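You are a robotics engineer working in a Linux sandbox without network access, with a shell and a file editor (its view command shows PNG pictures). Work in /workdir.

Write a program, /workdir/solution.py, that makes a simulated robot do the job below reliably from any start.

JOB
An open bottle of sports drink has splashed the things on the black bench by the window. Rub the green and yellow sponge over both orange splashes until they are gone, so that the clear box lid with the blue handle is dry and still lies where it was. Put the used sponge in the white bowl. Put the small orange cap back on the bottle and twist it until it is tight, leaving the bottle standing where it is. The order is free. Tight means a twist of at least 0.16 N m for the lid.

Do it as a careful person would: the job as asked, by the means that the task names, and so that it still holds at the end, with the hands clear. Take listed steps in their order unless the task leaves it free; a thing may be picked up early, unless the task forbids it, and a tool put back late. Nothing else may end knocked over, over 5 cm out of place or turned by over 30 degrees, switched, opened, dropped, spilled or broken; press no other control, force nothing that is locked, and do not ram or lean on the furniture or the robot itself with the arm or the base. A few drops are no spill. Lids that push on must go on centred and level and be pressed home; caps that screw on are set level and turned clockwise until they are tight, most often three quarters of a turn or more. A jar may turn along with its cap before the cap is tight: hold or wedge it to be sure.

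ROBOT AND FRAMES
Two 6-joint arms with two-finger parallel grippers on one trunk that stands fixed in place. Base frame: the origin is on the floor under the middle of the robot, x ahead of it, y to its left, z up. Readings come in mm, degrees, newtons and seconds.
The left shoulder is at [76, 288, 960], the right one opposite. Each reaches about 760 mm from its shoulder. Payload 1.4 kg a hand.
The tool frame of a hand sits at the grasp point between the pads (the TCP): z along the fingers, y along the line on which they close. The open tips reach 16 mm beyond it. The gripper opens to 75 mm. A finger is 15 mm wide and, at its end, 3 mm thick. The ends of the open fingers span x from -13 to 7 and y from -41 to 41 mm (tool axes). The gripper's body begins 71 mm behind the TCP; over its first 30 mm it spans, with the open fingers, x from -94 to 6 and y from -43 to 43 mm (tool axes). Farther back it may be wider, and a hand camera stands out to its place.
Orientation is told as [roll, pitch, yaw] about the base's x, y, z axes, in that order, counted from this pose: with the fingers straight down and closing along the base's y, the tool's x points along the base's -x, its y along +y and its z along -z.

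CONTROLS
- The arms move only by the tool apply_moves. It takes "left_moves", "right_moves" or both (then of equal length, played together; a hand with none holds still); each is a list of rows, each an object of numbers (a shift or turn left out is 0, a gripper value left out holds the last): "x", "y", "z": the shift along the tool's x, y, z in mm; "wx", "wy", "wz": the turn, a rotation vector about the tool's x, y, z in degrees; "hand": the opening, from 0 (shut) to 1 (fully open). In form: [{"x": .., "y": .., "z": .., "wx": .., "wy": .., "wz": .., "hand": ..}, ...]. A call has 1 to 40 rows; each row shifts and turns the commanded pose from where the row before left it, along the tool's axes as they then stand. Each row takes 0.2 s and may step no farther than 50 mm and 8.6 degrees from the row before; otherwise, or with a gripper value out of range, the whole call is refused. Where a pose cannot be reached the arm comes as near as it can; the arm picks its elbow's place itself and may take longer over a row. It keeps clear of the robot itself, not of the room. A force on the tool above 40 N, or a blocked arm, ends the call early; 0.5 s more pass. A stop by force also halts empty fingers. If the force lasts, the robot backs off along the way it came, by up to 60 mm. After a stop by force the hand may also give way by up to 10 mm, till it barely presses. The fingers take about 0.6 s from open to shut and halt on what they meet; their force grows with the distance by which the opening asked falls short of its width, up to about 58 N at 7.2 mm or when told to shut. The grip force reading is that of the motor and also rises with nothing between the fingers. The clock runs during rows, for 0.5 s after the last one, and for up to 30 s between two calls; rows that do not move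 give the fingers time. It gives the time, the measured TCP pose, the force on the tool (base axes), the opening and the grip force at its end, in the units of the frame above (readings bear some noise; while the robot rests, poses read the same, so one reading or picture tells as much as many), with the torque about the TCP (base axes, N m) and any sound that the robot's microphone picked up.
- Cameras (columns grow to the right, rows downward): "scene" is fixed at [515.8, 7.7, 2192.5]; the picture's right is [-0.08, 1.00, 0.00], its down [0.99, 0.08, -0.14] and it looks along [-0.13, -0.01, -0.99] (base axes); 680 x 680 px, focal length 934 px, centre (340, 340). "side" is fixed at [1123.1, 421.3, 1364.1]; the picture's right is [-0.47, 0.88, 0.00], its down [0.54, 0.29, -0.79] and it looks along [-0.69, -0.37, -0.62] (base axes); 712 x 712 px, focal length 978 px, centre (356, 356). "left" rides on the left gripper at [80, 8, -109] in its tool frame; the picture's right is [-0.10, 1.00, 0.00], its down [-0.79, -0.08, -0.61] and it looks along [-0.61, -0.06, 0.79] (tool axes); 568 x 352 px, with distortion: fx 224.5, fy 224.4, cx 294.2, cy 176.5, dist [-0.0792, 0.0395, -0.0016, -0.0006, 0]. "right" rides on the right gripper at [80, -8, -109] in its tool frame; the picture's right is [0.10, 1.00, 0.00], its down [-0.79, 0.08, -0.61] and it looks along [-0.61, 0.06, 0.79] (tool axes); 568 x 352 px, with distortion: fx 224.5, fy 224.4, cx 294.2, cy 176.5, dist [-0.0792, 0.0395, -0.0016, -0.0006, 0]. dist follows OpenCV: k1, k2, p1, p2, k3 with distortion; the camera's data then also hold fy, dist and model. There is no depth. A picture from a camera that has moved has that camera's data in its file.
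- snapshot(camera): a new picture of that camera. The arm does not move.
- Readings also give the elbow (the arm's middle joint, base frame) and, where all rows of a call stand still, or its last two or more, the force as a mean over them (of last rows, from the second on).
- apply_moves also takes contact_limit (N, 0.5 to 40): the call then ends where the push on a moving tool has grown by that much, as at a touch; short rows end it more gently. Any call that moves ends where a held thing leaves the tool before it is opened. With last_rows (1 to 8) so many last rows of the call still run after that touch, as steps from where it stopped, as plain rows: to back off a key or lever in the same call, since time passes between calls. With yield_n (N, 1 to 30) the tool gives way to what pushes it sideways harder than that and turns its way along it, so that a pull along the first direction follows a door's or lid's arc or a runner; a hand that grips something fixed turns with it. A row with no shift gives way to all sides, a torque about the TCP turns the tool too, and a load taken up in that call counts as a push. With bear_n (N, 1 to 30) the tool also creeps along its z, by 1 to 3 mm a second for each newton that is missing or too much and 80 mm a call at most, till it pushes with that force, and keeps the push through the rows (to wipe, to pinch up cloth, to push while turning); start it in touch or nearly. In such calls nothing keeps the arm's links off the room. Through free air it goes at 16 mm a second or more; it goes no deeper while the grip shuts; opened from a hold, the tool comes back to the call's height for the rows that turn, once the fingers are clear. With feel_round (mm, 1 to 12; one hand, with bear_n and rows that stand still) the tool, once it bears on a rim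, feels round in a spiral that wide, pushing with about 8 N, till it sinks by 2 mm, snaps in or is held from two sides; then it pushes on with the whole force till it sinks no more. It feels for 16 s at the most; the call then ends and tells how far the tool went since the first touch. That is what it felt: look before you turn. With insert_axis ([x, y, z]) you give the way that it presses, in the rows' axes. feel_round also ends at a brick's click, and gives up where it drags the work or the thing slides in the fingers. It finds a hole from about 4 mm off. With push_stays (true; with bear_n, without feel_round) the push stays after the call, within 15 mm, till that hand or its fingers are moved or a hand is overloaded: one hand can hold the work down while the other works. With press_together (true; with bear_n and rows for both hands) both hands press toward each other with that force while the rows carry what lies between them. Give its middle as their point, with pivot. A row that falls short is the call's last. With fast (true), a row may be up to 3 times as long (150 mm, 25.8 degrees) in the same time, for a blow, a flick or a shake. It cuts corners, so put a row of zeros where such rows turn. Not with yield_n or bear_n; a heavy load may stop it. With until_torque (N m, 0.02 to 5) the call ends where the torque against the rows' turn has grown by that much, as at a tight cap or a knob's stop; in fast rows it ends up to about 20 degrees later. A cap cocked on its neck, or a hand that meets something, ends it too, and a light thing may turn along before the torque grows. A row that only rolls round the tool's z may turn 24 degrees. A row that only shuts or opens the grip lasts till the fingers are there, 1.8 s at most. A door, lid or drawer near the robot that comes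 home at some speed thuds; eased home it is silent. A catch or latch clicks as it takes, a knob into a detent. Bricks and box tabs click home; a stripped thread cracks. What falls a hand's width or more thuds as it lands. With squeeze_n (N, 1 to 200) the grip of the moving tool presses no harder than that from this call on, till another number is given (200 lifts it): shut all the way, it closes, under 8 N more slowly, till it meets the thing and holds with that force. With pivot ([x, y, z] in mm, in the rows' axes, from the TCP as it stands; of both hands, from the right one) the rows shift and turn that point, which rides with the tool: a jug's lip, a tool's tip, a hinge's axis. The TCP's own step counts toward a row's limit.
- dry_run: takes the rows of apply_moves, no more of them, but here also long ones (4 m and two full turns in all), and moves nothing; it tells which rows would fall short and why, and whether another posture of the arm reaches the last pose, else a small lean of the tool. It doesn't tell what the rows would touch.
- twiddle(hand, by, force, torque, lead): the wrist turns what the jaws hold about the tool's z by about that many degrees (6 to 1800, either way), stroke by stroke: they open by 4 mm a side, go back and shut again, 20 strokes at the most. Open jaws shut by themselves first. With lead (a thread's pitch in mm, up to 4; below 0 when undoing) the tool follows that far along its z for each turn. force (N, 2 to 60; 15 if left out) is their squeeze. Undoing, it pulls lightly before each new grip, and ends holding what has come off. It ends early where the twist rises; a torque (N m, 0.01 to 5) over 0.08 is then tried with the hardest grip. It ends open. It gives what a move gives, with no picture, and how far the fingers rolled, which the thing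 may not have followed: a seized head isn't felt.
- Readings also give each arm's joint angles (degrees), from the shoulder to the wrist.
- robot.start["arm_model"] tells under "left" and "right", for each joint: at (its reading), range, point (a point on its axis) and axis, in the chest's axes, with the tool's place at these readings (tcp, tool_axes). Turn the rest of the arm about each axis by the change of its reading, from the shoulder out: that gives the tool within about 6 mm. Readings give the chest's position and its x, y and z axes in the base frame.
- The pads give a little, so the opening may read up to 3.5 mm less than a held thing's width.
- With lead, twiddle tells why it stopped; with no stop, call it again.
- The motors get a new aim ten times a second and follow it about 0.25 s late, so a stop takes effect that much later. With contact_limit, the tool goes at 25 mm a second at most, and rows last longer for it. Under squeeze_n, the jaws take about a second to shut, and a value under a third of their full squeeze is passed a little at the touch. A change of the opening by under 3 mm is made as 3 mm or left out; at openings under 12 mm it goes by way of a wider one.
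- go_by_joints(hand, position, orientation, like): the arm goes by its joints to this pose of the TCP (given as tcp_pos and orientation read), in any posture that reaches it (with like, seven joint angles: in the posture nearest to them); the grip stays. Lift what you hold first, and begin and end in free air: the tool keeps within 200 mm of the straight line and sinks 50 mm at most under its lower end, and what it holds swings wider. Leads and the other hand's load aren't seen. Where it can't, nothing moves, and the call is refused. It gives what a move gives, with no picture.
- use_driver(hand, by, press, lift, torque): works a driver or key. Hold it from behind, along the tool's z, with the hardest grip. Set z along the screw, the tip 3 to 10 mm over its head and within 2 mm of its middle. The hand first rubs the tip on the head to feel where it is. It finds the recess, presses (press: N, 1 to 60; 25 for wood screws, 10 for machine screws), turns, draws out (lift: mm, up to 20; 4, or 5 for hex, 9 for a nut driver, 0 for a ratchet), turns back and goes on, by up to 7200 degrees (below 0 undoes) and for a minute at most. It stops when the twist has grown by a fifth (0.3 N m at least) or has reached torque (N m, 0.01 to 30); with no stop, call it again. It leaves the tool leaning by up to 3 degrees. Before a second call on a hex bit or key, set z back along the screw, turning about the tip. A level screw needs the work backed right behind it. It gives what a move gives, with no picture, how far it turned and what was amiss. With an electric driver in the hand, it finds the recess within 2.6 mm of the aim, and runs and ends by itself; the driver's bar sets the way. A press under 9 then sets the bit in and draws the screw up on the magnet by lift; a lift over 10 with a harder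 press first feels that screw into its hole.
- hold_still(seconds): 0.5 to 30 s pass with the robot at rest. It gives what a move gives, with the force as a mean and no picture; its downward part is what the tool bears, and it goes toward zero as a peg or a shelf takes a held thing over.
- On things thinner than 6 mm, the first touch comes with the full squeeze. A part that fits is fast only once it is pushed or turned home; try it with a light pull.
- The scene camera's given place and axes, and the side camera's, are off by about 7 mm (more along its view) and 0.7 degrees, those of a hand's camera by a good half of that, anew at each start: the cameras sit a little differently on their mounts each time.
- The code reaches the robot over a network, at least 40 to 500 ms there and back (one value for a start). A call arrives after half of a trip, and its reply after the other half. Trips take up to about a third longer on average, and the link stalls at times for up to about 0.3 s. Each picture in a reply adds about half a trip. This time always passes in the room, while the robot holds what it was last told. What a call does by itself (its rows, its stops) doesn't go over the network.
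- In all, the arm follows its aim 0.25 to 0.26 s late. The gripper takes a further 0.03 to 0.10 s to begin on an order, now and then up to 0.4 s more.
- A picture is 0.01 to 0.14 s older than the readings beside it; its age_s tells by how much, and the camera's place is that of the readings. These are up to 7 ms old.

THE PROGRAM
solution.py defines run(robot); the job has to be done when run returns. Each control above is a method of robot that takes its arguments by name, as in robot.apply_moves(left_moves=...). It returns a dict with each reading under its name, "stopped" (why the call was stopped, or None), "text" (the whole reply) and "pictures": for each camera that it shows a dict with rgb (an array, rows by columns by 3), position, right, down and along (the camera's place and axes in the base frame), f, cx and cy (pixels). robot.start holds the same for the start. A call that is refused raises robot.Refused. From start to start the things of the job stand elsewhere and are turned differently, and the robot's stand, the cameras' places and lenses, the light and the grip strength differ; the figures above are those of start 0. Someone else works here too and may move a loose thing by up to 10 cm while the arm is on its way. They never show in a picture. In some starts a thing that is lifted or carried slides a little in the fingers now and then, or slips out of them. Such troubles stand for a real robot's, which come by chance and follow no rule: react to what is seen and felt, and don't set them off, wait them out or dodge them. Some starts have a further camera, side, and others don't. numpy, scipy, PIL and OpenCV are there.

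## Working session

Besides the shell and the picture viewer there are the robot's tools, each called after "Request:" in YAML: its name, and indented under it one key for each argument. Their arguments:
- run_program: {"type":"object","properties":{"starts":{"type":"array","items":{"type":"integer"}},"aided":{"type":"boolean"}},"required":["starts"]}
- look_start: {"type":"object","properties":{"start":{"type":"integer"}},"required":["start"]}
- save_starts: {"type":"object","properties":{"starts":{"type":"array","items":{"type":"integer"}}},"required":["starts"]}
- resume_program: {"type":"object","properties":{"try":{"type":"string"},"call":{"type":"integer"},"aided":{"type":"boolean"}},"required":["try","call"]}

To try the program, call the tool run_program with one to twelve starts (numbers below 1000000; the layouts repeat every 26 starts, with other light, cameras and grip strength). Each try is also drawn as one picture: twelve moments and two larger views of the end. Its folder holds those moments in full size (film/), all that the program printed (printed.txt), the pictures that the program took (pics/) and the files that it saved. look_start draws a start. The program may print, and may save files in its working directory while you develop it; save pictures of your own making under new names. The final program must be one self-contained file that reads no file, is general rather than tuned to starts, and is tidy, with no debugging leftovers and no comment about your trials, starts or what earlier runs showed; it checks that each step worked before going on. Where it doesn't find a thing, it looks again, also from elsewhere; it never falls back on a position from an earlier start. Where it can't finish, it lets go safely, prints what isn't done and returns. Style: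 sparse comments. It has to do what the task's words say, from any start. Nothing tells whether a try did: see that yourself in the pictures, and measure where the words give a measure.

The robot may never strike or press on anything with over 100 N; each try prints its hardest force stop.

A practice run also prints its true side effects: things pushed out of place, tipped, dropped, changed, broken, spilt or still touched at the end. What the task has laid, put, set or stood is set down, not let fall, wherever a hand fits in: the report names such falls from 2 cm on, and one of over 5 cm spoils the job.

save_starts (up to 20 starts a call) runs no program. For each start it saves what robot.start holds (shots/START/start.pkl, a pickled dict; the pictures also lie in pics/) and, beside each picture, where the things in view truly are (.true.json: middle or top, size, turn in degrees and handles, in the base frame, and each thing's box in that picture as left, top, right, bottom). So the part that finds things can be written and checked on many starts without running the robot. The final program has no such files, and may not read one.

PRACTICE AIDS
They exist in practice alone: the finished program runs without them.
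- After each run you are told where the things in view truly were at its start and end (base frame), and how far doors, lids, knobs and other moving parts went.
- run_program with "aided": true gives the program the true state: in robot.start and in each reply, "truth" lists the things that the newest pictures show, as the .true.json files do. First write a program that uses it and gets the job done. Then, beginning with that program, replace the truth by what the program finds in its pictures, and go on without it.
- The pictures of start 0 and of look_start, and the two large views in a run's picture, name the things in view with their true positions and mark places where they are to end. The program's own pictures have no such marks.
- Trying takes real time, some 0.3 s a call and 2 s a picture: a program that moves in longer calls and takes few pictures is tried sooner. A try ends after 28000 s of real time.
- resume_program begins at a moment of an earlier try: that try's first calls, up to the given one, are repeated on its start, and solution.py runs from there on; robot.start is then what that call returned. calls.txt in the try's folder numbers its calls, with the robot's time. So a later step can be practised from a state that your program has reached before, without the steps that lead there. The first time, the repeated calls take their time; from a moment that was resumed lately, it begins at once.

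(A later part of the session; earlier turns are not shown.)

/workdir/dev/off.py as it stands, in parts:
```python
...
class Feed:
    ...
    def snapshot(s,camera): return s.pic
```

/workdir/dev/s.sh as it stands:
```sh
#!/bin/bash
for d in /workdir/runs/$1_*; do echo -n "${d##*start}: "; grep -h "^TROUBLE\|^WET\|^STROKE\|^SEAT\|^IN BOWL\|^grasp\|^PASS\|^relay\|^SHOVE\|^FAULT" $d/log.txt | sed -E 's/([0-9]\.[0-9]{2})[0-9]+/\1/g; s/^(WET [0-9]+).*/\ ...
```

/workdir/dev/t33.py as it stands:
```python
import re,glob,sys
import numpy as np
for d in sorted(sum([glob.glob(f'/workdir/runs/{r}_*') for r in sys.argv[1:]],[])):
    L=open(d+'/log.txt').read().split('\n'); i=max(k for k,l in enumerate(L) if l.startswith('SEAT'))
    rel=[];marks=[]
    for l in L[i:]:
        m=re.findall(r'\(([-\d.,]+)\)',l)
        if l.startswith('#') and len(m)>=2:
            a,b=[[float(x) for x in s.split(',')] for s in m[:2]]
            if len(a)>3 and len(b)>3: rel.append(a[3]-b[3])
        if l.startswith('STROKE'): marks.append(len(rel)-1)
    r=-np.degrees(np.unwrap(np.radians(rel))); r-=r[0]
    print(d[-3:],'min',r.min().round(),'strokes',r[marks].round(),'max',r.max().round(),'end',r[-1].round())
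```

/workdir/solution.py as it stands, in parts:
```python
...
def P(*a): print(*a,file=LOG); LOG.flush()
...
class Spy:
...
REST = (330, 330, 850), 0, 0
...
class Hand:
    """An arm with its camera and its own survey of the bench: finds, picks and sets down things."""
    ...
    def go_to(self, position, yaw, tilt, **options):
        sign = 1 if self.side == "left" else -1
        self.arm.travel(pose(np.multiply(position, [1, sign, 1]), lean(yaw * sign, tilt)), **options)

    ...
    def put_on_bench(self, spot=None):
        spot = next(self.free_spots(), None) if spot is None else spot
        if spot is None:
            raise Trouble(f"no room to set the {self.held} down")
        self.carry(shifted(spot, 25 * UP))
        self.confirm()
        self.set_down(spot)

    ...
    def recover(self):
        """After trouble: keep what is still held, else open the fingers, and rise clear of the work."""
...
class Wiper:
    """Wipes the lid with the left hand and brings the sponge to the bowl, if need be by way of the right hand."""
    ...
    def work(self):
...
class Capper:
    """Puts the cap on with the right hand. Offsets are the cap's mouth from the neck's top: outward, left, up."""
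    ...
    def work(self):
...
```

Request:
run_program:
  starts: [3120,3152,3179,3208,3235,3265,3292,3323,3351,3378]
  aided: true

```text
start 3120: the program ran to its end; ended at 352 s after 237 calls; force stops 0; side effects: none; picture: runs/041_start3120/film.png
truly, at the start (base frame, mm): sponge middle [398.0, 100.0, 456.0]; plastic bowl middle [446.0, -58.0, 463.0], turned 85.0 degrees; orange sports drink bottle middle [400.0, -244.0, 546.0], turned -19.0 degrees
truly, at the end (base frame, mm): sponge middle [445.0, -56.0, 464.0]; plastic bowl middle [445.0, -57.0, 463.0], turned 85.0 degrees; orange sports drink bottle middle [396.0, -244.0, 546.0], turned -21.0 degrees; lid middle [396.0, -244.0, 650.0], turned -67.0 degrees; bench box carry handle middle [483.0, 330.0, 458.0], turned to -0.0 degrees (shut 0.0, open 92.0); box lid middle [470.0, 330.0, 447.0], turned 90.0 degrees; bench box right latch middle [297.0, 650.0, 559.0], turned to 148.0 degrees (shut 0.0, open 150.0)
truly, parts that move: bench box carry handle turns from 0 (shut) to 92 (open) degrees: -0 at the start, -0 to -0 on the way, -0 at the end; bench box right latch turns from 0 (shut) to 150 (open) degrees: 148 at the start, 148 to 148 on the way, 148 at the end; bench box left latch turns from 0 (shut) to 150 (open) degrees: 148 at the start, 148 to 148 on the way, 148 at the end
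The cap is on, turned by 271 degrees and twisted with 0.25 N m.

start 3152: the program ran to its end; ended at 397 s after 243 calls; force stops 0; side effects: none; picture: runs/041_start3152/film.png
truly, at the start (base frame, mm): sponge middle [553.0, 101.0, 456.0]; plastic bowl middle [513.0, -65.0, 463.0], turned -170.0 degrees; orange sports drink bottle middle [375.0, -280.0, 546.0], turned 39.0 degrees; bench box right latch middle [297.0, 650.0, 559.0], turned to 148.0 degrees (shut 0.0, open 150.0); storage box middle [470.0, 650.0, 520.0], turned -180.0 degrees; bench box carry handle middle [483.0, 330.0, 458.0], turned to -0.0 degrees (shut 0.0, open 92.0); lid middle [530.0, -200.0, 447.0], turned 90.0 degrees; box lid middle [470.0, 330.0, 447.0], turned 90.0 degrees; bench box left latch middle [643.0, 650.0, 559.0], turned to 148.0 degrees (shut 0.0, open 150.0)
truly, at the end (base frame, mm): sponge middle [513.0, -67.0, 464.0]; plastic bowl middle [513.0, -65.0, 463.0], turned -170.0 degrees; orange sports drink bottle middle [373.0, -280.0, 546.0], turned 34.0 degrees; lid middle [373.0, -280.0, 650.0], turned -145.0 degrees; bench box carry handle middle [483.0, 330.0, 458.0], turned to -0.0 degrees (shut 0.0, open 92.0); box lid middle [470.0, 330.0, 447.0], turned 90.0 degrees; bench box right latch middle [297.0, 650.0, 559.0], turned to 148.0 degrees (shut 0.0, open 150.0)
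truly, parts that move: bench box right latch turns from 0 (shut) to 150 (open) degrees: 148 at the start, 148 to 148 on the way, 148 at the end; bench box carry handle turns from 0 (shut) to 92 (open) degrees: -0 at the start, -0 to -0 on the way, -0 at the end; bench box left latch turns from 0 (shut) to 150 (open) degrees: 148 at the start, 148 to 148 on the way, 148 at the end
The cap is on, turned by 281 degrees and twisted with 0.30 N m.

start 3179: the program ran to its end; ended at 385 s after 240 calls; force stops 0; side effects: none; picture: runs/041_start3179/film.png
truly, at the start (base frame, mm): sponge middle [384.0, 141.0, 456.0]; plastic bowl middle [420.0, -10.0, 463.0], turned 90.0 degrees; orange sports drink bottle middle [365.0, -169.0, 546.0], turned -76.0 degrees; lid middle [480.0, -150.0, 447.0], turned 90.0 degrees; bench box carry handle middle [433.0, 380.0, 458.0], turned to -0.0 degrees (shut 0.0, open 92.0); box lid middle [420.0, 380.0, 447.0], turned 90.0 degrees
truly, at the end (base frame, mm): sponge middle [419.0, -10.0, 463.0]; plastic bowl middle [420.0, -10.0, 463.0], turned 90.0 degrees; orange sports drink bottle middle [364.0, -171.0, 546.0], turned -80.0 degrees; lid middle [364.0, -171.0, 650.0], turned -34.0 degrees; bench box carry handle middle [433.0, 380.0, 458.0], turned to -0.0 degrees (shut 0.0, open 92.0); box lid middle [420.0, 380.0, 447.0], turned 90.0 degrees
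truly, parts that move: bench box carry handle turns from 0 (shut) to 92 (open) degrees: -0 at the start, -0 to -0 on the way, -0 at the end; bench box left latch turns from 0 (shut) to 150 (open) degrees: 148 at the start, 148 to 148 on the way, 148 at the end
The cap is on, turned by 278 degrees and twisted with 0.23 N m.

start 3208: the program ran to its end; ended at 380 s after 243 calls; force stops 0; side effects: none; picture: runs/041_start3208/film.png
truly, at the start (base frame, mm): sponge middle [427.0, 144.0, 456.0]; plastic bowl middle [470.0, -10.0, 463.0], turned 90.0 degrees; orange sports drink bottle middle [408.0, -163.0, 546.0], turned -115.0 degrees; bench box carry handle middle [483.0, 380.0, 458.0], turned to -0.0 degrees (shut 0.0, open 92.0); box lid middle [470.0, 380.0, 447.0], turned 90.0 degrees
truly, at the end (base frame, mm): sponge middle [471.0, -8.0, 464.0]; plastic bowl middle [470.0, -10.0, 463.0], turned 90.0 degrees; orange sports drink bottle middle [403.0, -163.0, 546.0], turned -118.0 degrees; lid middle [403.0, -163.0, 650.0], turned -116.0 degrees; bench box carry handle middle [483.0, 380.0, 458.0], turned to -0.0 degrees (shut 0.0, open 92.0); box lid middle [470.0, 380.0, 447.0], turned 90.0 degrees
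truly, parts that move: bench box carry handle turns from 0 (shut) to 92 (open) degrees: -0 at the start, -0 to -0 on the way, -0 at the end; bench box left latch turns from 0 (shut) to 150 (open) degrees: 148 at the start, 148 to 148 on the way, 148 at the end
The cap is on, turned by 276 degrees and twisted with 0.24 N m.

start 3235: the program ran to its end; ended at 428 s after 272 calls; force stops 0; side effects: none; picture: runs/041_start3235/film.png
truly, at the start (base frame, mm): sponge middle [510.0, 99.0, 456.0]; plastic bowl middle [478.0, -50.0, 463.0], turned 176.0 degrees; orange sports drink bottle middle [381.0, -296.0, 546.0], turned -94.0 degrees; lid middle [530.0, -200.0, 447.0], turned 90.0 degrees
truly, at the end (base frame, mm): sponge middle [478.0, -50.0, 463.0]; plastic bowl middle [478.0, -50.0, 463.0], turned 176.0 degrees; orange sports drink bottle middle [380.0, -300.0, 546.0], turned -99.0 degrees; lid middle [380.0, -300.0, 650.0], turned -106.0 degrees; bench box carry handle middle [483.0, 330.0, 458.0], turned to -0.0 degrees (shut 0.0, open 92.0); box lid middle [470.0, 330.0, 447.0], turned 90.0 degrees
truly, parts that move: bench box carry handle turns from 0 (shut) to 92 (open) degrees: -0 at the start, -0 to -0 on the way, -0 at the end; bench box left latch turns from 0 (shut) to 150 (open) degrees: 148 at the start, 148 to 148 on the way, 148 at the end; bench box right latch turns from 0 (shut) to 150 (open) degrees: 148 at the start, 148 to 148 on the way, 148 at the end
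The cap is on, turned by 272 degrees and twisted with 0.25 N m.

start 3265: the program ran to its end; ended at 430 s after 269 calls; force stops 0; side effects: none; picture: runs/041_start3265/film.png
truly, at the start (base frame, mm): sponge middle [482.0, 151.0, 456.0]; plastic bowl middle [494.0, -2.0, 463.0], turned -90.0 degrees; orange sports drink bottle middle [425.0, -253.0, 546.0], turned -119.0 degrees; lid middle [530.0, -150.0, 447.0], turned 90.0 degrees
truly, at the end (base frame, mm): sponge middle [494.0, 0.0, 464.0]; plastic bowl middle [494.0, -2.0, 463.0], turned -90.0 degrees; orange sports drink bottle middle [421.0, -253.0, 546.0], turned -126.0 degrees; lid middle [421.0, -253.0, 650.0], turned -74.0 degrees; bench box carry handle middle [483.0, 380.0, 458.0], turned to -0.0 degrees (shut 0.0, open 92.0); box lid middle [470.0, 380.0, 447.0], turned 90.0 degrees
truly, parts that move: bench box carry handle turns from 0 (shut) to 92 (open) degrees: -0 at the start, -0 to -0 on the way, -0 at the end; bench box left latch turns from 0 (shut) to 150 (open) degrees: 148 at the start, 148 to 148 on the way, 148 at the end
The cap is on, turned by 272 degrees and twisted with 0.29 N m.

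start 3292: the program ran to its end; ended at 351 s after 236 calls; force stops 0; side effects: none; picture: runs/041_start3292/film.png
truly, at the start (base frame, mm): sponge middle [395.0, 55.0, 456.0]; plastic bowl middle [435.0, -116.0, 463.0], turned 12.0 degrees; orange sports drink bottle middle [437.0, -364.0, 546.0], turned -129.0 degrees
truly, at the end (base frame, mm): sponge middle [436.0, -116.0, 463.0]; plastic bowl middle [435.0, -116.0, 463.0], turned 12.0 degrees; orange sports drink bottle middle [432.0, -364.0, 546.0], turned -134.0 degrees; lid middle [432.0, -364.0, 650.0], turned -106.0 degrees; bench box carry handle middle [483.0, 280.0, 458.0], turned to -0.0 degrees (shut 0.0, open 92.0); box lid middle [470.0, 280.0, 447.0], turned 90.0 degrees
truly, parts that move: bench box carry handle turns from 0 (shut) to 92 (open) degrees: -0 at the start, -0 to -0 on the way, -0 at the end; bench box right latch turns from 0 (shut) to 150 (open) degrees: 148 at the start, 148 to 148 on the way, 148 at the end; bench box left latch turns from 0 (shut) to 150 (open) degrees: 148 at the start, 148 to 148 on the way, 148 at the end
The cap is on, turned by 270 degrees and twisted with 0.24 N m.

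start 3323: the program ran to its end; ended at 488 s after 269 calls; force stops 0; side effects: none; picture: runs/041_start3323/film.png
truly, at the start (base frame, mm): sponge middle [548.0, 141.0, 456.0]; plastic bowl middle [470.0, -10.0, 463.0], turned 90.0 degrees; orange sports drink bottle middle [386.0, -240.0, 546.0], turned -110.0 degrees; lid middle [530.0, -150.0, 447.0], turned 90.0 degrees; bench box carry handle middle [483.0, 380.0, 458.0], turned to -0.0 degrees (shut 0.0, open 92.0)
truly, at the end (base frame, mm): sponge middle [471.0, -9.0, 463.0]; plastic bowl middle [470.0, -10.0, 463.0], turned 90.0 degrees; orange sports drink bottle middle [382.0, -239.0, 546.0], turned -117.0 degrees; lid middle [382.0, -239.0, 650.0], turned -154.0 degrees; bench box carry handle middle [483.0, 380.0, 458.0], turned to -0.0 degrees (shut 0.0, open 92.0); box lid middle [470.0, 380.0, 447.0], turned 90.0 degrees
truly, parts that move: bench box carry handle turns from 0 (shut) to 92 (open) degrees: -0 at the start, -0 to -0 on the way, -0 at the end; bench box left latch turns from 0 (shut) to 150 (open) degrees: 148 at the start, 148 to 148 on the way, 148 at the end
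The cap is on, turned by 277 degrees and twisted with 0.25 N m.

start 3351: the program ran to its end; ended at 420 s after 248 calls; force stops 0; side effects: none; picture: runs/041_start3351/film.png
truly, at the start (base frame, mm): sponge middle [372.0, 144.0, 456.0]; plastic bowl middle [467.0, -28.0, 463.0], turned 176.0 degrees; orange sports drink bottle middle [365.0, -261.0, 546.0], turned 91.0 degrees; lid middle [530.0, -150.0, 447.0], turned 90.0 degrees
truly, at the end (base frame, mm): sponge middle [468.0, -27.0, 463.0]; plastic bowl middle [467.0, -28.0, 463.0], turned 176.0 degrees; orange sports drink bottle middle [361.0, -261.0, 546.0], turned 84.0 degrees; lid middle [361.0, -261.0, 650.0], turned -124.0 degrees; bench box carry handle middle [483.0, 380.0, 458.0], turned to -0.0 degrees (shut 0.0, open 92.0); box lid middle [470.0, 380.0, 447.0], turned 90.0 degrees
truly, parts that move: bench box carry handle turns from 0 (shut) to 92 (open) degrees: -0 at the start, -0 to -0 on the way, -0 at the end; bench box left latch turns from 0 (shut) to 150 (open) degrees: 148 at the start, 148 to 148 on the way, 148 at the end
The cap is on, turned by 281 degrees and twisted with 0.22 N m.

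start 3378: the program ran to its end; ended at 325 s after 232 calls; force stops 0; side effects: none; picture: runs/041_start3378/film.png
truly, at the start (base frame, mm): sponge middle [474.0, 90.0, 456.0]; plastic bowl middle [420.0, -60.0, 463.0], turned 90.0 degrees; orange sports drink bottle middle [384.0, -312.0, 546.0], turned 50.0 degrees
truly, at the end (base frame, mm): sponge middle [422.0, -60.0, 463.0]; plastic bowl middle [420.0, -60.0, 463.0], turned 90.0 degrees; orange sports drink bottle middle [381.0, -313.0, 546.0], turned 42.0 degrees; lid middle [381.0, -313.0, 650.0], turned -85.0 degrees; bench box carry handle middle [433.0, 330.0, 458.0], turned to -0.0 degrees (shut 0.0, open 92.0); box lid middle [420.0, 330.0, 447.0], turned 90.0 degrees
truly, parts that move: bench box carry handle turns from 0 (shut) to 92 (open) degrees: -0 at the start, -0 to -0 on the way, -0 at the end; bench box left latch turns from 0 (shut) to 150 (open) degrees: 148 at the start, 148 to 148 on the way, 148 at the end
The cap is on, turned by 281 degrees and twisted with 0.25 N m.
```

```bash
cd /workdir; dev/s.sh 041 | cut -c1-170; python dev/t33.py 041 | awk '{printf "%s ",$NF}'; echo; grep -h "lid fits" runs/04[01]_*/log.txt | sed 's/[][,]//g' | awk '{m=($3>$4?$3:$4); print m}' | sort -n | head -8 | tr '\n' ' '; cat > src/i_run.py <<'E'
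def carry_out(job, tries=8):
    """Work at a job, starting over after trouble. Returns None, or what kept it from being done."""
    problem = None
    for _ in range(tries):
        try:
            if problem:
                job.hand.recover()
            return job.work()
        except Exception as trouble:
            problem = str(trouble) or type(trouble).__name__
            P('TROUBLE', repr(trouble))
            print(f"Interrupted: {problem}.")
    return problem


def withdraw(hand, troubled=False):
    """Set down whatever is still held, and take the hand away."""
    for _ in range(3):
        try:
            if troubled:
                hand.recover()
            if hand.held:
                hand.put_on_bench()
            return hand.go_to(*REST)
        except Exception as trouble:
            troubled = True
            print(f"Interrupted while withdrawing: {trouble}.")


def run(robot):
    robot = Spy(robot)  #DEV
    left, right = Hand(robot, "left"), Hand(robot, "right")
    robot.arms = [left.arm, right.arm]; robot.watch = ['sponge', 'plastic bowl']  #DEV
    withdraw(right)

    wiper = Wiper(left, right)
    problem = carry_out(wiper)
    withdraw(wiper.hand, bool(problem))
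    print("The lid is dry." if wiper.wiped and not wiper.wet.any() else "Not done: the lid is not dry.")
    print(f"Not done: the sponge is not in the bowl ({problem})." if problem else "The sponge is in the bowl.")

    robot.watch = ['lid', 'orange sports drink bottle']  #DEV
    capper = Capper(right)
    problem = carry_out(capper)
    withdraw(right, bool(problem))
    if problem:
        print(f"Not done: the cap is not tight on the bottle ({problem}).")
    else:
        print(f"The cap is on, turned by {capper.total:.0f} degrees and twisted with {capper.tightness:.2f} N m.")
    robot.snapshot(camera='scene')  #DEV
E
python dev/tidy.py; grep -n "#" solution.py; grep -n "open(\|truth\|pickle" solution.py
```

```text
3120: WET 984;g left [10. 25. 0. 0.] 20 16;WET 1278;WET 0;B 0.2 -0.01;g 52.1 -20 20;s;s;st 160 0.0;st 257 0.0;st 271 0.25;

3152: WET 696;g left [ 8. 45. 0. 0.] 7 7;WET 1209;WET 0;B 0.12 -0.01;g 35.96 50 20;s;s;st 161 0.0;st 269 0.0;st 281 0.3;

3179: WET 542;g left [27. 15. 0. 0.] 20 18;WET 1270;WET 0;B 0.24 -0.01;g 54.2 -40 15;s;s;st 164 0.0;st 266 0.0;st 278 0.23;

3208: WET 496;g left [338. 20. 0. 0.] 20 17;WET 1111;WET 0;B 0.24 0.01;g 50.80 40 20;s;s;st 160 0.0;st 263 0.0;st 276 0.24;

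3235: WET 831;g left [-1. 30. 0. 0.] 14 13;WET 1528;WET 2;WET 0;B 0.17 -0.02;g 55.0 0 15;s;s;st 166 0.0;st 260 0.0;st 272 0.25;

3265: WET 959;g left [14. 25. 0. 0.] 17 17;WET 1222;WET 0;B 0.21 -0.01;g 47.95 10 25;relay 55.0 [ 373.38 -121.72];g 55.0 0 15;s;s;st 164 0.0;st 260 0.0;st 272 0.29;

3292: WET 963;g left [17. 35. 0. 0.] 20 15;WET 1295;WET 0;B 0.18 -0.0;g 55.0 0 15;s;s;st 167 0.0;st 257 0.0;st 270 0.24;

3323: WET 566;g left [326. 25. 0. 0.] 11 11;WET 1189;WET 0;B 0.21 -0.01;g 46.3 60 30;relay 54.8 [ 498.93 -167.75];g 54.8 -10 15;s;s;st 160 0.0;st 265 0.0;st 277 0.25;

3351: WET 940;g left [329. 25. 0. 0.] 19 17;WET 1262;WET 0;B 0.22 -0.0;g 37.52 30 20;s;s;st 166 0.0;st 268 0.0;st 281 0.22;

3378: WET 944;g left [352. 20. 0. 0.] 16 14;WET 1236;WET 0;B 0.24 -0.01;g 54.6 -20 15;s;st 165 0.0;st 269 0.0;st 281 0.25;

268.0 270.0 268.0 270.0 266.0 270.0 265.0 269.0 270.0 270.0 
np.float64(0.3) np.float64(0.43) np.float64(0.51) np.float64(0.55) np.float64(0.56) np.float64(0.64) np.float64(0.64) np.float64(0.65) 1476 lines
10:# Lengths in mm, angles in degrees, forces in N; a pose is a 4x4 matrix in the base frame.
155:# For each thing: the convex parts whose outlines show, as (colour, points, samples).
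461:MOST_BEND = np.array([8.6, 8.6, 8.6, 15.0, 15.0, 15.0])  # led much farther, the arm counts as blocked
690:SPONGE_SQUEEZE, SPONGE_PINCH = 7.0, 32.0  # pinched much thinner, foam squirts out of the fingers
692:# Place, yaw and tilt for the left hand; the right one's are mirrored.
```

```bash
cd /workdir; grep -B7 -A4 "lid fits" runs/04[01]_*/log.txt | grep -B7 -A4 "lid fits \[np.float64(0.[0-4][0-9]*), np.float64(0.[0-4]" | sed 's/runs.04._start//; s/.log.txt//' | cut -c1-170
```

```text
(no output)
```

```bash
cd /workdir; grep -h "lid fits" runs/04[01]_*/log.txt | sed 's/np.float64//g; s/[][(),]//g' | awk '{m=($3>$4?$3:$4); print m,$3,$4}' | sort -n | head -8
```

```text
0.47 0.47 0.43
0.55 0.17 0.55
0.56 0.17 0.56
0.6 0.6 0.3
0.64 0.3 0.64
0.64 0.64 0.62
0.65 0.17 0.65
0.65 0.33 0.65
```

```bash
cd /workdir; cp solution.py old/final_b.py; md5sum solution.py; python -c "
import random; random.seed(7); L=list(range(26)); random.shuffle(L)
print([26*random.randrange(400,38000)+l for l in L])"
```

```text
a3a80d05e3f38f27a88e97919baa8083  solution.py
[686305, 94879, 387110, 89760, 958913, 237326, 503868, 724587, 256203, 931702, 211107, 983213, 536031, 965058, 318344, 185984, 983705, 330523, 644933, 176427, 943698, 117365, 972056, 111968, 361326, 856268]
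```

Request:
run_program:
  starts: [686305,94879,387110,89760,958913,237326,503868,724587,256203,931702]

```text
start 686305: the program ran to its end; ended at 439 s after 299 calls; force stops 0; side effects: none; picture: runs/042_start686305/film.png
truly, at the start (base frame, mm): sponge middle [439.0, 28.0, 456.0]; plastic bowl middle [452.0, -124.0, 463.0], turned 172.0 degrees; orange sports drink bottle middle [406.0, -277.0, 546.0], turned -30.0 degrees; lid middle [480.0, -250.0, 447.0], turned 90.0 degrees; bench box carry handle middle [433.0, 280.0, 458.0], turned to -0.0 degrees (shut 0.0, open 92.0); box lid middle [420.0, 280.0, 447.0], turned 90.0 degrees
truly, at the end (base frame, mm): sponge middle [454.0, -121.0, 464.0]; plastic bowl middle [452.0, -124.0, 463.0], turned 173.0 degrees; orange sports drink bottle middle [401.0, -277.0, 546.0], turned -41.0 degrees; lid middle [401.0, -277.0, 650.0], turned -166.0 degrees; bench box carry handle middle [433.0, 280.0, 458.0], turned to -0.0 degrees (shut 0.0, open 92.0); box lid middle [420.0, 280.0, 447.0], turned 90.0 degrees
truly, parts that move: bench box carry handle turns from 0 (shut) to 92 (open) degrees: -0 at the start, -0 to -0 on the way, -0 at the end; bench box left latch turns from 0 (shut) to 150 (open) degrees: 148 at the start, 148 to 148 on the way, 148 at the end; bench box right latch turns from 0 (shut) to 150 (open) degrees: 148 at the start, 148 to 148 on the way, 148 at the end
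The lid is dry.
The sponge is in the bowl.
The cap is on, turned by 374 degrees and twisted with 0.25 N m.

start 94879: the program ran to its end; ended at 389 s after 265 calls; force stops 0; side effects: none; picture: runs/042_start94879/film.png
truly, at the start (base frame, mm): sponge middle [491.0, 133.0, 456.0]; plastic bowl middle [489.0, -27.0, 463.0], turned -87.0 degrees; orange sports drink bottle middle [407.0, -173.0, 546.0], turned -3.0 degrees; lid middle [530.0, -150.0, 447.0], turned 90.0 degrees
truly, at the end (base frame, mm): sponge middle [493.0, -27.0, 464.0]; plastic bowl middle [490.0, -28.0, 463.0], turned -87.0 degrees; orange sports drink bottle middle [403.0, -175.0, 546.0], turned -7.0 degrees; lid middle [403.0, -175.0, 650.0], turned -102.0 degrees; bench box carry handle middle [483.0, 380.0, 458.0], turned to -0.0 degrees (shut 0.0, open 92.0); box lid middle [470.0, 380.0, 447.0], turned 90.0 degrees
truly, parts that move: bench box carry handle turns from 0 (shut) to 92 (open) degrees: -0 at the start, -0 to -0 on the way, -0 at the end; bench box left latch turns from 0 (shut) to 150 (open) degrees: 148 at the start, 148 to 148 on the way, 148 at the end
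The lid is dry.
The sponge is in the bowl.
The cap is on, turned by 277 degrees and twisted with 0.25 N m.

start 387110: the program ran to its end; ended at 360 s after 234 calls; force stops 0; side effects: none; picture: runs/042_start387110/film.png
truly, at the start (base frame, mm): sponge middle [440.0, 142.0, 456.0]; plastic bowl middle [458.0, -6.0, 463.0], turned -89.0 degrees; orange sports drink bottle middle [438.0, -221.0, 546.0], turned -110.0 degrees; lid middle [530.0, -150.0, 447.0], turned 90.0 degrees
truly, at the end (base frame, mm): sponge middle [458.0, -6.0, 463.0]; plastic bowl middle [458.0, -6.0, 463.0], turned -89.0 degrees; orange sports drink bottle middle [434.0, -221.0, 546.0], turned -113.0 degrees; lid middle [434.0, -221.0, 650.0], turned -66.0 degrees; bench box carry handle middle [483.0, 380.0, 458.0], turned to -0.0 degrees (shut 0.0, open 92.0); box lid middle [470.0, 380.0, 447.0], turned 90.0 degrees
truly, parts that move: bench box carry handle turns from 0 (shut) to 92 (open) degrees: -0 at the start, -0 to -0 on the way, -0 at the end; bench box left latch turns from 0 (shut) to 150 (open) degrees: 148 at the start, 148 to 148 on the way, 148 at the end
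The lid is dry.
The sponge is in the bowl.
The cap is on, turned by 268 degrees and twisted with 0.31 N m.

start 89760: the program ran to its end; ended at 364 s after 244 calls; force stops 0; side effects: none; picture: runs/042_start89760/film.png
truly, at the start (base frame, mm): sponge middle [473.0, 145.0, 456.0]; plastic bowl middle [476.0, -17.0, 463.0], turned -86.0 degrees; orange sports drink bottle middle [386.0, -278.0, 546.0], turned 110.0 degrees; lid middle [480.0, -150.0, 447.0], turned 90.0 degrees
truly, at the end (base frame, mm): sponge middle [477.0, -16.0, 464.0]; plastic bowl middle [476.0, -17.0, 463.0], turned -86.0 degrees; orange sports drink bottle middle [384.0, -278.0, 546.0], turned 108.0 degrees; lid middle [384.0, -278.0, 650.0], turned 177.0 degrees; bench box carry handle middle [433.0, 380.0, 458.0], turned to -0.0 degrees (shut 0.0, open 92.0); box lid middle [420.0, 380.0, 447.0], turned 90.0 degrees
truly, parts that move: bench box carry handle turns from 0 (shut) to 92 (open) degrees: -0 at the start, -0 to -0 on the way, -0 at the end; bench box left latch turns from 0 (shut) to 150 (open) degrees: 148 at the start, 148 to 148 on the way, 148 at the end
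The lid is dry.
The sponge is in the bowl.
The cap is on, turned by 273 degrees and twisted with 0.26 N m.

start 958913: the program ran to its end; ended at 371 s after 239 calls; force stops 0; side effects: none; picture: runs/042_start958913/film.png
truly, at the start (base frame, mm): sponge middle [384.0, 141.0, 456.0]; plastic bowl middle [420.0, -10.0, 463.0], turned 90.0 degrees; orange sports drink bottle middle [365.0, -169.0, 546.0], turned -76.0 degrees; lid middle [480.0, -150.0, 447.0], turned 90.0 degrees
truly, at the end (base frame, mm): sponge middle [422.0, -9.0, 464.0]; plastic bowl middle [420.0, -10.0, 463.0], turned 90.0 degrees; orange sports drink bottle middle [360.0, -173.0, 546.0], turned -82.0 degrees; lid middle [360.0, -173.0, 650.0], turned -30.0 degrees; bench box carry handle middle [433.0, 380.0, 458.0], turned to -0.0 degrees (shut 0.0, open 92.0); box lid middle [420.0, 380.0, 447.0], turned 90.0 degrees
truly, parts that move: bench box carry handle turns from 0 (shut) to 92 (open) degrees: -0 at the start, -0 to -0 on the way, -0 at the end; bench box left latch turns from 0 (shut) to 150 (open) degrees: 148 at the start, 148 to 148 on the way, 148 at the end
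The lid is dry.
The sponge is in the bowl.
The cap is on, turned by 271 degrees and twisted with 0.24 N m.

start 237326: the program ran to its end; ended at 447 s after 239 calls; force stops 0; side effects: none; picture: runs/042_start237326/film.png
truly, at the start (base frame, mm): sponge middle [474.0, 90.0, 456.0]; plastic bowl middle [420.0, -60.0, 463.0], turned 90.0 degrees; orange sports drink bottle middle [384.0, -312.0, 546.0], turned 50.0 degrees; bench box carry handle middle [433.0, 330.0, 458.0], turned to -0.0 degrees (shut 0.0, open 92.0); box lid middle [420.0, 330.0, 447.0], turned 90.0 degrees
truly, at the end (base frame, mm): sponge middle [420.0, -59.0, 463.0]; plastic bowl middle [420.0, -60.0, 463.0], turned 90.0 degrees; orange sports drink bottle middle [380.0, -312.0, 546.0], turned 42.0 degrees; lid middle [380.0, -312.0, 650.0], turned -87.0 degrees; bench box carry handle middle [433.0, 330.0, 458.0], turned to -0.0 degrees (shut 0.0, open 92.0); box lid middle [420.0, 330.0, 447.0], turned 90.0 degrees
truly, parts that move: bench box carry handle turns from 0 (shut) to 92 (open) degrees: -0 at the start, -0 to -0 on the way, -0 at the end; bench box left latch turns from 0 (shut) to 150 (open) degrees: 148 at the start, 148 to 148 on the way, 148 at the end; bench box right latch turns from 0 (shut) to 150 (open) degrees: 148 at the start, 148 to 148 on the way, 148 at the end
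The lid is dry.
The sponge is in the bowl.
The cap is on, turned by 272 degrees and twisted with 0.24 N m.

start 503868: the program ran to its end; ended at 441 s after 247 calls; force stops 0; side effects: none; picture: runs/042_start503868/film.png
truly, at the start (base frame, mm): sponge middle [563.0, 111.0, 456.0]; plastic bowl middle [448.0, -39.0, 463.0], turned 174.0 degrees; orange sports drink bottle middle [439.0, -245.0, 546.0], turned 167.0 degrees; bench box carry handle middle [483.0, 330.0, 458.0], turned to -0.0 degrees (shut 0.0, open 92.0); box lid middle [470.0, 330.0, 447.0], turned 90.0 degrees
truly, at the end (base frame, mm): sponge middle [447.0, -38.0, 463.0]; plastic bowl middle [447.0, -38.0, 463.0], turned 174.0 degrees; orange sports drink bottle middle [436.0, -246.0, 546.0], turned 166.0 degrees; lid middle [436.0, -246.0, 650.0], turned -77.0 degrees; bench box carry handle middle [483.0, 330.0, 458.0], turned to -0.0 degrees (shut 0.0, open 92.0); box lid middle [470.0, 330.0, 447.0], turned 90.0 degrees
truly, parts that move: bench box carry handle turns from 0 (shut) to 92 (open) degrees: -0 at the start, -0 to -0 on the way, -0 at the end; bench box left latch turns from 0 (shut) to 150 (open) degrees: 148 at the start, 148 to 148 on the way, 148 at the end; bench box right latch turns from 0 (shut) to 150 (open) degrees: 148 at the start, 148 to 148 on the way, 148 at the end
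The lid is dry.
The sponge is in the bowl.
The cap is on, turned by 273 degrees and twisted with 0.27 N m.

start 724587: the program ran to its end; ended at 346 s after 240 calls; force stops 0; side effects: none; picture: runs/042_start724587/film.png
truly, at the start (base frame, mm): sponge middle [492.0, 99.0, 456.0]; plastic bowl middle [394.0, -59.0, 463.0], turned -91.0 degrees; orange sports drink bottle middle [373.0, -312.0, 546.0], turned 81.0 degrees; bench box right latch middle [297.0, 650.0, 559.0], turned to 148.0 degrees (shut 0.0, open 150.0); storage box middle [470.0, 650.0, 520.0], turned -180.0 degrees; bench box carry handle middle [483.0, 330.0, 458.0], turned to -0.0 degrees (shut 0.0, open 92.0); box lid middle [470.0, 330.0, 447.0], turned 90.0 degrees; bench box left latch middle [643.0, 650.0, 559.0], turned to 148.0 degrees (shut 0.0, open 150.0)
truly, at the end (base frame, mm): sponge middle [396.0, -59.0, 463.0]; plastic bowl middle [394.0, -59.0, 463.0], turned -92.0 degrees; orange sports drink bottle middle [369.0, -313.0, 546.0], turned 77.0 degrees; lid middle [369.0, -313.0, 650.0], turned -86.0 degrees; bench box carry handle middle [483.0, 330.0, 458.0], turned to -0.0 degrees (shut 0.0, open 92.0); box lid middle [470.0, 330.0, 447.0], turned 90.0 degrees; bench box right latch middle [297.0, 650.0, 559.0], turned to 148.0 degrees (shut 0.0, open 150.0)
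truly, parts that move: bench box right latch turns from 0 (shut) to 150 (open) degrees: 148 at the start, 148 to 148 on the way, 148 at the end; bench box carry handle turns from 0 (shut) to 92 (open) degrees: -0 at the start, -0 to -0 on the way, -0 at the end; bench box left latch turns from 0 (shut) to 150 (open) degrees: 148 at the start, 148 to 148 on the way, 148 at the end
The lid is dry.
The sponge is in the bowl.
The cap is on, turned by 267 degrees and twisted with 0.22 N m.

start 256203: the program ran to its end; ended at 354 s after 243 calls; force stops 0; side effects: none; picture: runs/042_start256203/film.png
truly, at the start (base frame, mm): sponge middle [342.0, 92.0, 456.0]; plastic bowl middle [437.0, -69.0, 463.0], turned -103.0 degrees; orange sports drink bottle middle [376.0, -247.0, 546.0], turned 35.0 degrees; bench box carry handle middle [433.0, 330.0, 458.0], turned to -0.0 degrees (shut 0.0, open 92.0); box lid middle [420.0, 330.0, 447.0], turned 90.0 degrees; lid middle [480.0, -200.0, 447.0], turned 90.0 degrees
truly, at the end (base frame, mm): sponge middle [438.0, -69.0, 463.0]; plastic bowl middle [437.0, -69.0, 463.0], turned -103.0 degrees; orange sports drink bottle middle [374.0, -246.0, 546.0], turned 28.0 degrees; lid middle [374.0, -246.0, 650.0], turned -39.0 degrees; bench box carry handle middle [433.0, 330.0, 458.0], turned to -0.0 degrees (shut 0.0, open 92.0); box lid middle [420.0, 330.0, 447.0], turned 90.0 degrees
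truly, parts that move: bench box carry handle turns from 0 (shut) to 92 (open) degrees: -0 at the start, -0 to -0 on the way, -0 at the end; bench box left latch turns from 0 (shut) to 150 (open) degrees: 148 at the start, 148 to 148 on the way, 148 at the end
The lid is dry.
The sponge is in the bowl.
The cap is on, turned by 275 degrees and twisted with 0.25 N m.

start 931702: the program ran to its end; ended at 364 s after 245 calls; force stops 0; side effects: none; picture: runs/042_start931702/film.png
truly, at the start (base frame, mm): sponge middle [392.0, 75.0, 456.0]; plastic bowl middle [537.0, -63.0, 463.0], turned 87.0 degrees; orange sports drink bottle middle [450.0, -250.0, 546.0], turned 146.0 degrees; lid middle [530.0, -200.0, 447.0], turned 90.0 degrees
truly, at the end (base frame, mm): sponge middle [540.0, -61.0, 464.0]; plastic bowl middle [537.0, -63.0, 463.0], turned 87.0 degrees; orange sports drink bottle middle [447.0, -250.0, 546.0], turned 139.0 degrees; lid middle [447.0, -250.0, 650.0], turned -155.0 degrees; bench box carry handle middle [483.0, 330.0, 458.0], turned to -0.0 degrees (shut 0.0, open 92.0); box lid middle [470.0, 330.0, 447.0], turned 90.0 degrees
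truly, parts that move: bench box carry handle turns from 0 (shut) to 92 (open) degrees: -0 at the start, -0 to -0 on the way, -0 at the end; bench box left latch turns from 0 (shut) to 150 (open) degrees: 148 at the start, 148 to 148 on the way, 148 at the end; bench box right latch turns from 0 (shut) to 150 (open) degrees: 148 at the start, 148 to 148 on the way, 148 at the end
The lid is dry.
The sponge is in the bowl.
The cap is on, turned by 277 degrees and twisted with 0.23 N m.
```

```bash
cd /workdir && md5sum solution.py old/final_b.py && ls runs | tail -15 && wc -l solution.py && cat dev/mo.py
```

```text
a3a80d05e3f38f27a88e97919baa8083  solution.py
a3a80d05e3f38f27a88e97919baa8083  old/final_b.py
041_start3265
041_start3292
041_start3323
041_start3351
041_start3378
042_start237326
042_start256203
042_start387110
042_start503868
042_start686305
042_start724587
042_start89760
042_start931702
042_start94879
042_start958913
1475 solution.py
import sys,cv2,numpy as np
d,cols,sc=sys.argv[1],int(sys.argv[2]),float(sys.argv[3]); ims=[]
import glob
for a in sys.argv[4:]:
    if ':' in a: d,a=a.split(':')
    f=glob.glob(f'/workdir/runs/{d}/pics/{int(a):03d}_*.png')[0]; im=cv2.imread(f)
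    W,H=int(568*sc),int(352*sc); k=min(W/im.shape[1],H/im.shape[0]); im=cv2.resize(im,None,fx=k,fy=k,interpolation=cv2.INTER_AREA if k<1 else cv2.INTER_CUBIC)[:H,:W]
    o=np.zeros((H,W,3),np.uint8); o[:im.shape[0],:im.shape[1]]=im; cv2.putText(o,f'{d[4:]} {a}',(3,14),0,.5,(0,255,255),1); ims.append(o)
while len(ims)%cols: ims.append(ims[0]*0)
cv2.imwrite('/workdir/dev/m0.png',np.vstack([np.hstack(ims[i:i+cols]) for i in range(0,len(ims),cols)]))
```

```bash
cd /workdir && for d in runs/042_*; do echo == $d; cat $d/printed.txt; ls $d; ls $d/pics | tail -4; done 2>&1 | head -150
```

```text
== runs/042_start237326
The lid is dry.
The sponge is in the bowl.
The cap is on, turned by 272 degrees and twisted with 0.24 N m.
calls.txt
film
film.png
pics
printed.txt
solution.py
260_right.json
260_right.png
275_right.json
275_right.png
== runs/042_start256203
The lid is dry.
The sponge is in the bowl.
The cap is on, turned by 275 degrees and twisted with 0.25 N m.
calls.txt
film
film.png
pics
printed.txt
solution.py
257_right.json
257_right.png
274_right.json
274_right.png
== runs/042_start387110
The lid is dry.
The sponge is in the bowl.
The cap is on, turned by 268 degrees and twisted with 0.31 N m.
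calls.txt
film
film.png
pics
printed.txt
solution.py
253_right.json
253_right.png
267_right.json
267_right.png
== runs/042_start503868
The lid is dry.
The sponge is in the bowl.
The cap is on, turned by 273 degrees and twisted with 0.27 N m.
calls.txt
film
film.png
pics
printed.txt
solution.py
269_right.json
269_right.png
284_right.json
284_right.png
== runs/042_start686305
The lid is dry.
The sponge is in the bowl.
The cap is on, turned by 374 degrees and twisted with 0.25 N m.
calls.txt
film
film.png
pics
printed.txt
solution.py
317_right.json
317_right.png
331_right.json
331_right.png
== runs/042_start724587
The lid is dry.
The sponge is in the bowl.
The cap is on, turned by 267 degrees and twisted with 0.22 N m.
calls.txt
film
film.png
pics
printed.txt
solution.py
255_right.json
255_right.png
272_right.json
272_right.png
== runs/042_start89760
The lid is dry.
The sponge is in the bowl.
The cap is on, turned by 273 degrees and twisted with 0.26 N m.
calls.txt
film
film.png
pics
printed.txt
solution.py
259_right.json
259_right.png
275_right.json
275_right.png
== runs/042_start931702
The lid is dry.
The sponge is in the bowl.
The cap is on, turned by 277 degrees and twisted with 0.23 N m.
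calls.txt
film
film.png
pics
printed.txt
solution.py
262_right.json
262_right.png
277_right.json
277_right.png
== runs/042_start94879
The lid is dry.
The sponge is in the bowl.
The cap is on, turned by 277 degrees and twisted with 0.25 N m.
calls.txt
film
film.png
pics
printed.txt
solution.py
283_right.json
283_right.png
297_right.json
297_right.png
== runs/042_start958913
The lid is dry.
The sponge is in the bowl.
The cap is on, turned by 271 degrees and twisted with 0.24 N m.
calls.txt
film
film.png
pics
printed.txt
solution.py
257_right.json
257_right.png
272_right.json
272_right.png
```

View /workdir/runs/042_start686305/film.png

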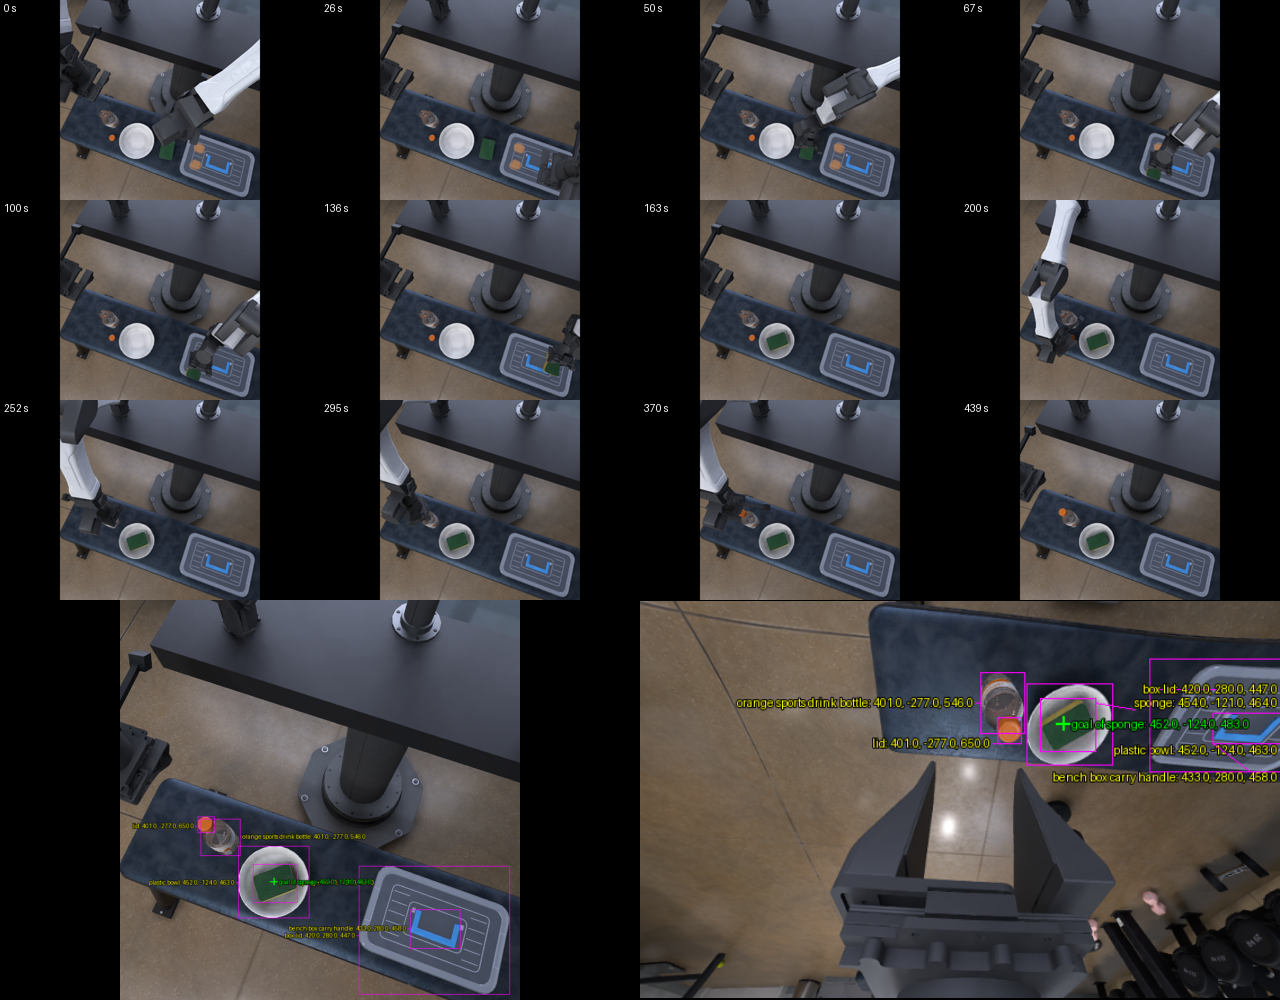

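```bash
cd /workdir && ls runs/042_start686305/film runs/042_start686305/pics | tr '\n' ' '; echo; tail -130 runs/042_start686305/calls.txt | cut -c1-220
```

```text
runs/042_start686305/film: 00_0s.png 01_26s.png 02_50s.png 03_67s.png 04_100s.png 05_136s.png 06_163s.png 07_200s.png 08_252s.png 09_295s.png 10_370s.png 11_439s.png  runs/042_start686305/pics: 000_left.json 000_left.png 000_right.json 000_right.png 000_scene.json 000_scene.png 000_side.json 000_side.png 005_left.json 005_left.png 007_left.json 007_left.png 011_left.json 011_left.png 013_left.json 013_left.png 016_left.json 016_left.png 018_left.json 018_left.png 019_left.json 019_left.png 020_scene.json 020_scene.png 022_left.json 022_left.png 023_scene.json 023_scene.png 027_left.json 027_left.png 029_left.json 029_left.png 035_left.json 035_left.png 045_left.json 045_left.png 046_scene.json 046_scene.png 048_left.json 048_left.png 060_left.json 060_left.png 071_left.json 071_left.png 082_left.json 082_left.png 097_left.json 097_left.png 098_scene.json 098_scene.png 102_left.json 102_left.png 103_scene.json 103_scene.png 112_left.json 112_left.png 118_right.json 118_right.png 120_right.json 120_right.png 124_right.json 124_right.png 126_right.json 126_right.png 129_right.json 129_right.png 131_right.json 131_right.png 132_right.json 132_right.png 133_scene.json 133_scene.png 136_right.json 136_right.png 138_right.json 138_right.png 144_right.json 144_right.png 150_right.json 150_right.png 156_right.json 156_right.png 158_right.json 158_right.png 161_right.json 161_right.png 163_right.json 163_right.png 168_right.json 168_right.png 172_right.json 172_right.png 182_right.json 182_right.png 200_right.json 200_right.png 202_right.json 202_right.png 224_right.json 224_right.png 226_right.json 226_right.png 246_right.json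 246_right.png 248_right.json 248_right.png 285_right.json 285_right.png 287_right.json 287_right.png 315_right.json 315_right.png 317_right.json 317_right.png 331_right.json 331_right.png 
170 265.1 s apply_moves
171 267.1 s apply_moves
172 274.3 s apply_moves
173 275.9 s apply_moves
174 276.0 s snapshot
175 278.1 s apply_moves
176 278.2 s snapshot
177 279.6 s apply_moves
178 281.1 s apply_moves
179 282.1 s apply_moves
180 283.1 s apply_moves
181 284.1 s apply_moves
182 285.1 s apply_moves
183 286.3 s apply_moves
184 287.3 s apply_moves
185 288.3 s apply_moves
186 289.4 s apply_moves
187 290.5 s apply_moves
188 291.5 s apply_moves
189 292.5 s apply_moves
190 293.6 s apply_moves
191 294.6 s apply_moves
192 295.6 s apply_moves
193 297.6 s apply_moves
194 304.3 s apply_moves
195 305.9 s apply_moves
196 306.0 s snapshot
197 308.0 s apply_moves
198 308.1 s snapshot
199 309.1 s apply_moves
200 310.7 s apply_moves
201 312.2 s apply_moves
202 313.2 s apply_moves
203 314.2 s apply_moves
204 315.2 s apply_moves
205 316.2 s apply_moves
206 317.2 s apply_moves
207 318.2 s apply_moves
208 319.2 s apply_moves
209 320.2 s apply_moves
210 321.3 s apply_moves
211 322.3 s apply_moves
212 323.3 s apply_moves
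213 325.3 s apply_moves
214 332.0 s apply_moves
215 333.6 s apply_moves
216 333.7 s snapshot
217 335.8 s apply_moves
218 335.9 s snapshot
219 337.4 s apply_moves
220 338.8 s apply_moves
221 339.8 s apply_moves
222 340.8 s apply_moves
223 341.8 s apply_moves
224 342.8 s apply_moves
225 343.8 s apply_moves
226 344.8 s apply_moves
227 345.9 s apply_moves
228 346.9 s apply_moves
229 347.9 s apply_moves
230 349.0 s apply_moves
231 350.0 s apply_moves
232 351.0 s apply_moves
233 352.0 s apply_moves
234 353.0 s apply_moves
235 354.0 s apply_moves
236 355.1 s apply_moves
237 356.2 s apply_moves
238 357.2 s apply_moves
239 358.2 s apply_moves
240 359.2 s apply_moves
241 360.2 s apply_moves
242 361.2 s apply_moves
243 362.2 s apply_moves
244 363.2 s apply_moves
245 364.2 s apply_moves
246 365.2 s apply_moves
247 366.2 s apply_moves
248 367.2 s apply_moves
249 368.2 s apply_moves
250 370.2 s apply_moves
251 377.0 s apply_moves
252 378.6 s apply_moves
253 378.7 s snapshot
254 380.8 s apply_moves
255 380.9 s snapshot
256 382.5 s apply_moves
257 383.9 s apply_moves
258 385.4 s apply_moves
259 386.4 s apply_moves
260 387.4 s apply_moves
261 388.5 s apply_moves
262 389.5 s apply_moves
263 390.5 s apply_moves
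264 391.6 s apply_moves
265 392.6 s apply_moves
266 393.6 s apply_moves
267 394.6 s apply_moves
268 395.6 s apply_moves
269 396.6 s apply_moves
270 397.6 s apply_moves
271 398.6 s apply_moves
272 399.6 s apply_moves
273 400.6 s apply_moves
274 401.6 s apply_moves
275 402.6 s apply_moves
276 403.6 s apply_moves
277 404.6 s apply_moves
278 406.6 s apply_moves
279 413.3 s apply_moves
280 414.9 s apply_moves
281 415.0 s snapshot
282 417.1 s apply_moves
283 417.2 s snapshot
284 418.2 s apply_moves
285 419.6 s apply_moves
286 421.1 s apply_moves
287 422.1 s apply_moves
288 423.1 s apply_moves
289 424.1 s apply_moves
290 425.1 s apply_moves
291 426.1 s apply_moves
292 427.1 s apply_moves
293 428.1 s apply_moves
294 429.1 s apply_moves
295 430.1 s apply_moves
296 432.2 s apply_moves
297 432.3 s snapshot
298 434.1 s apply_moves
299 438.5 s apply_moves
```

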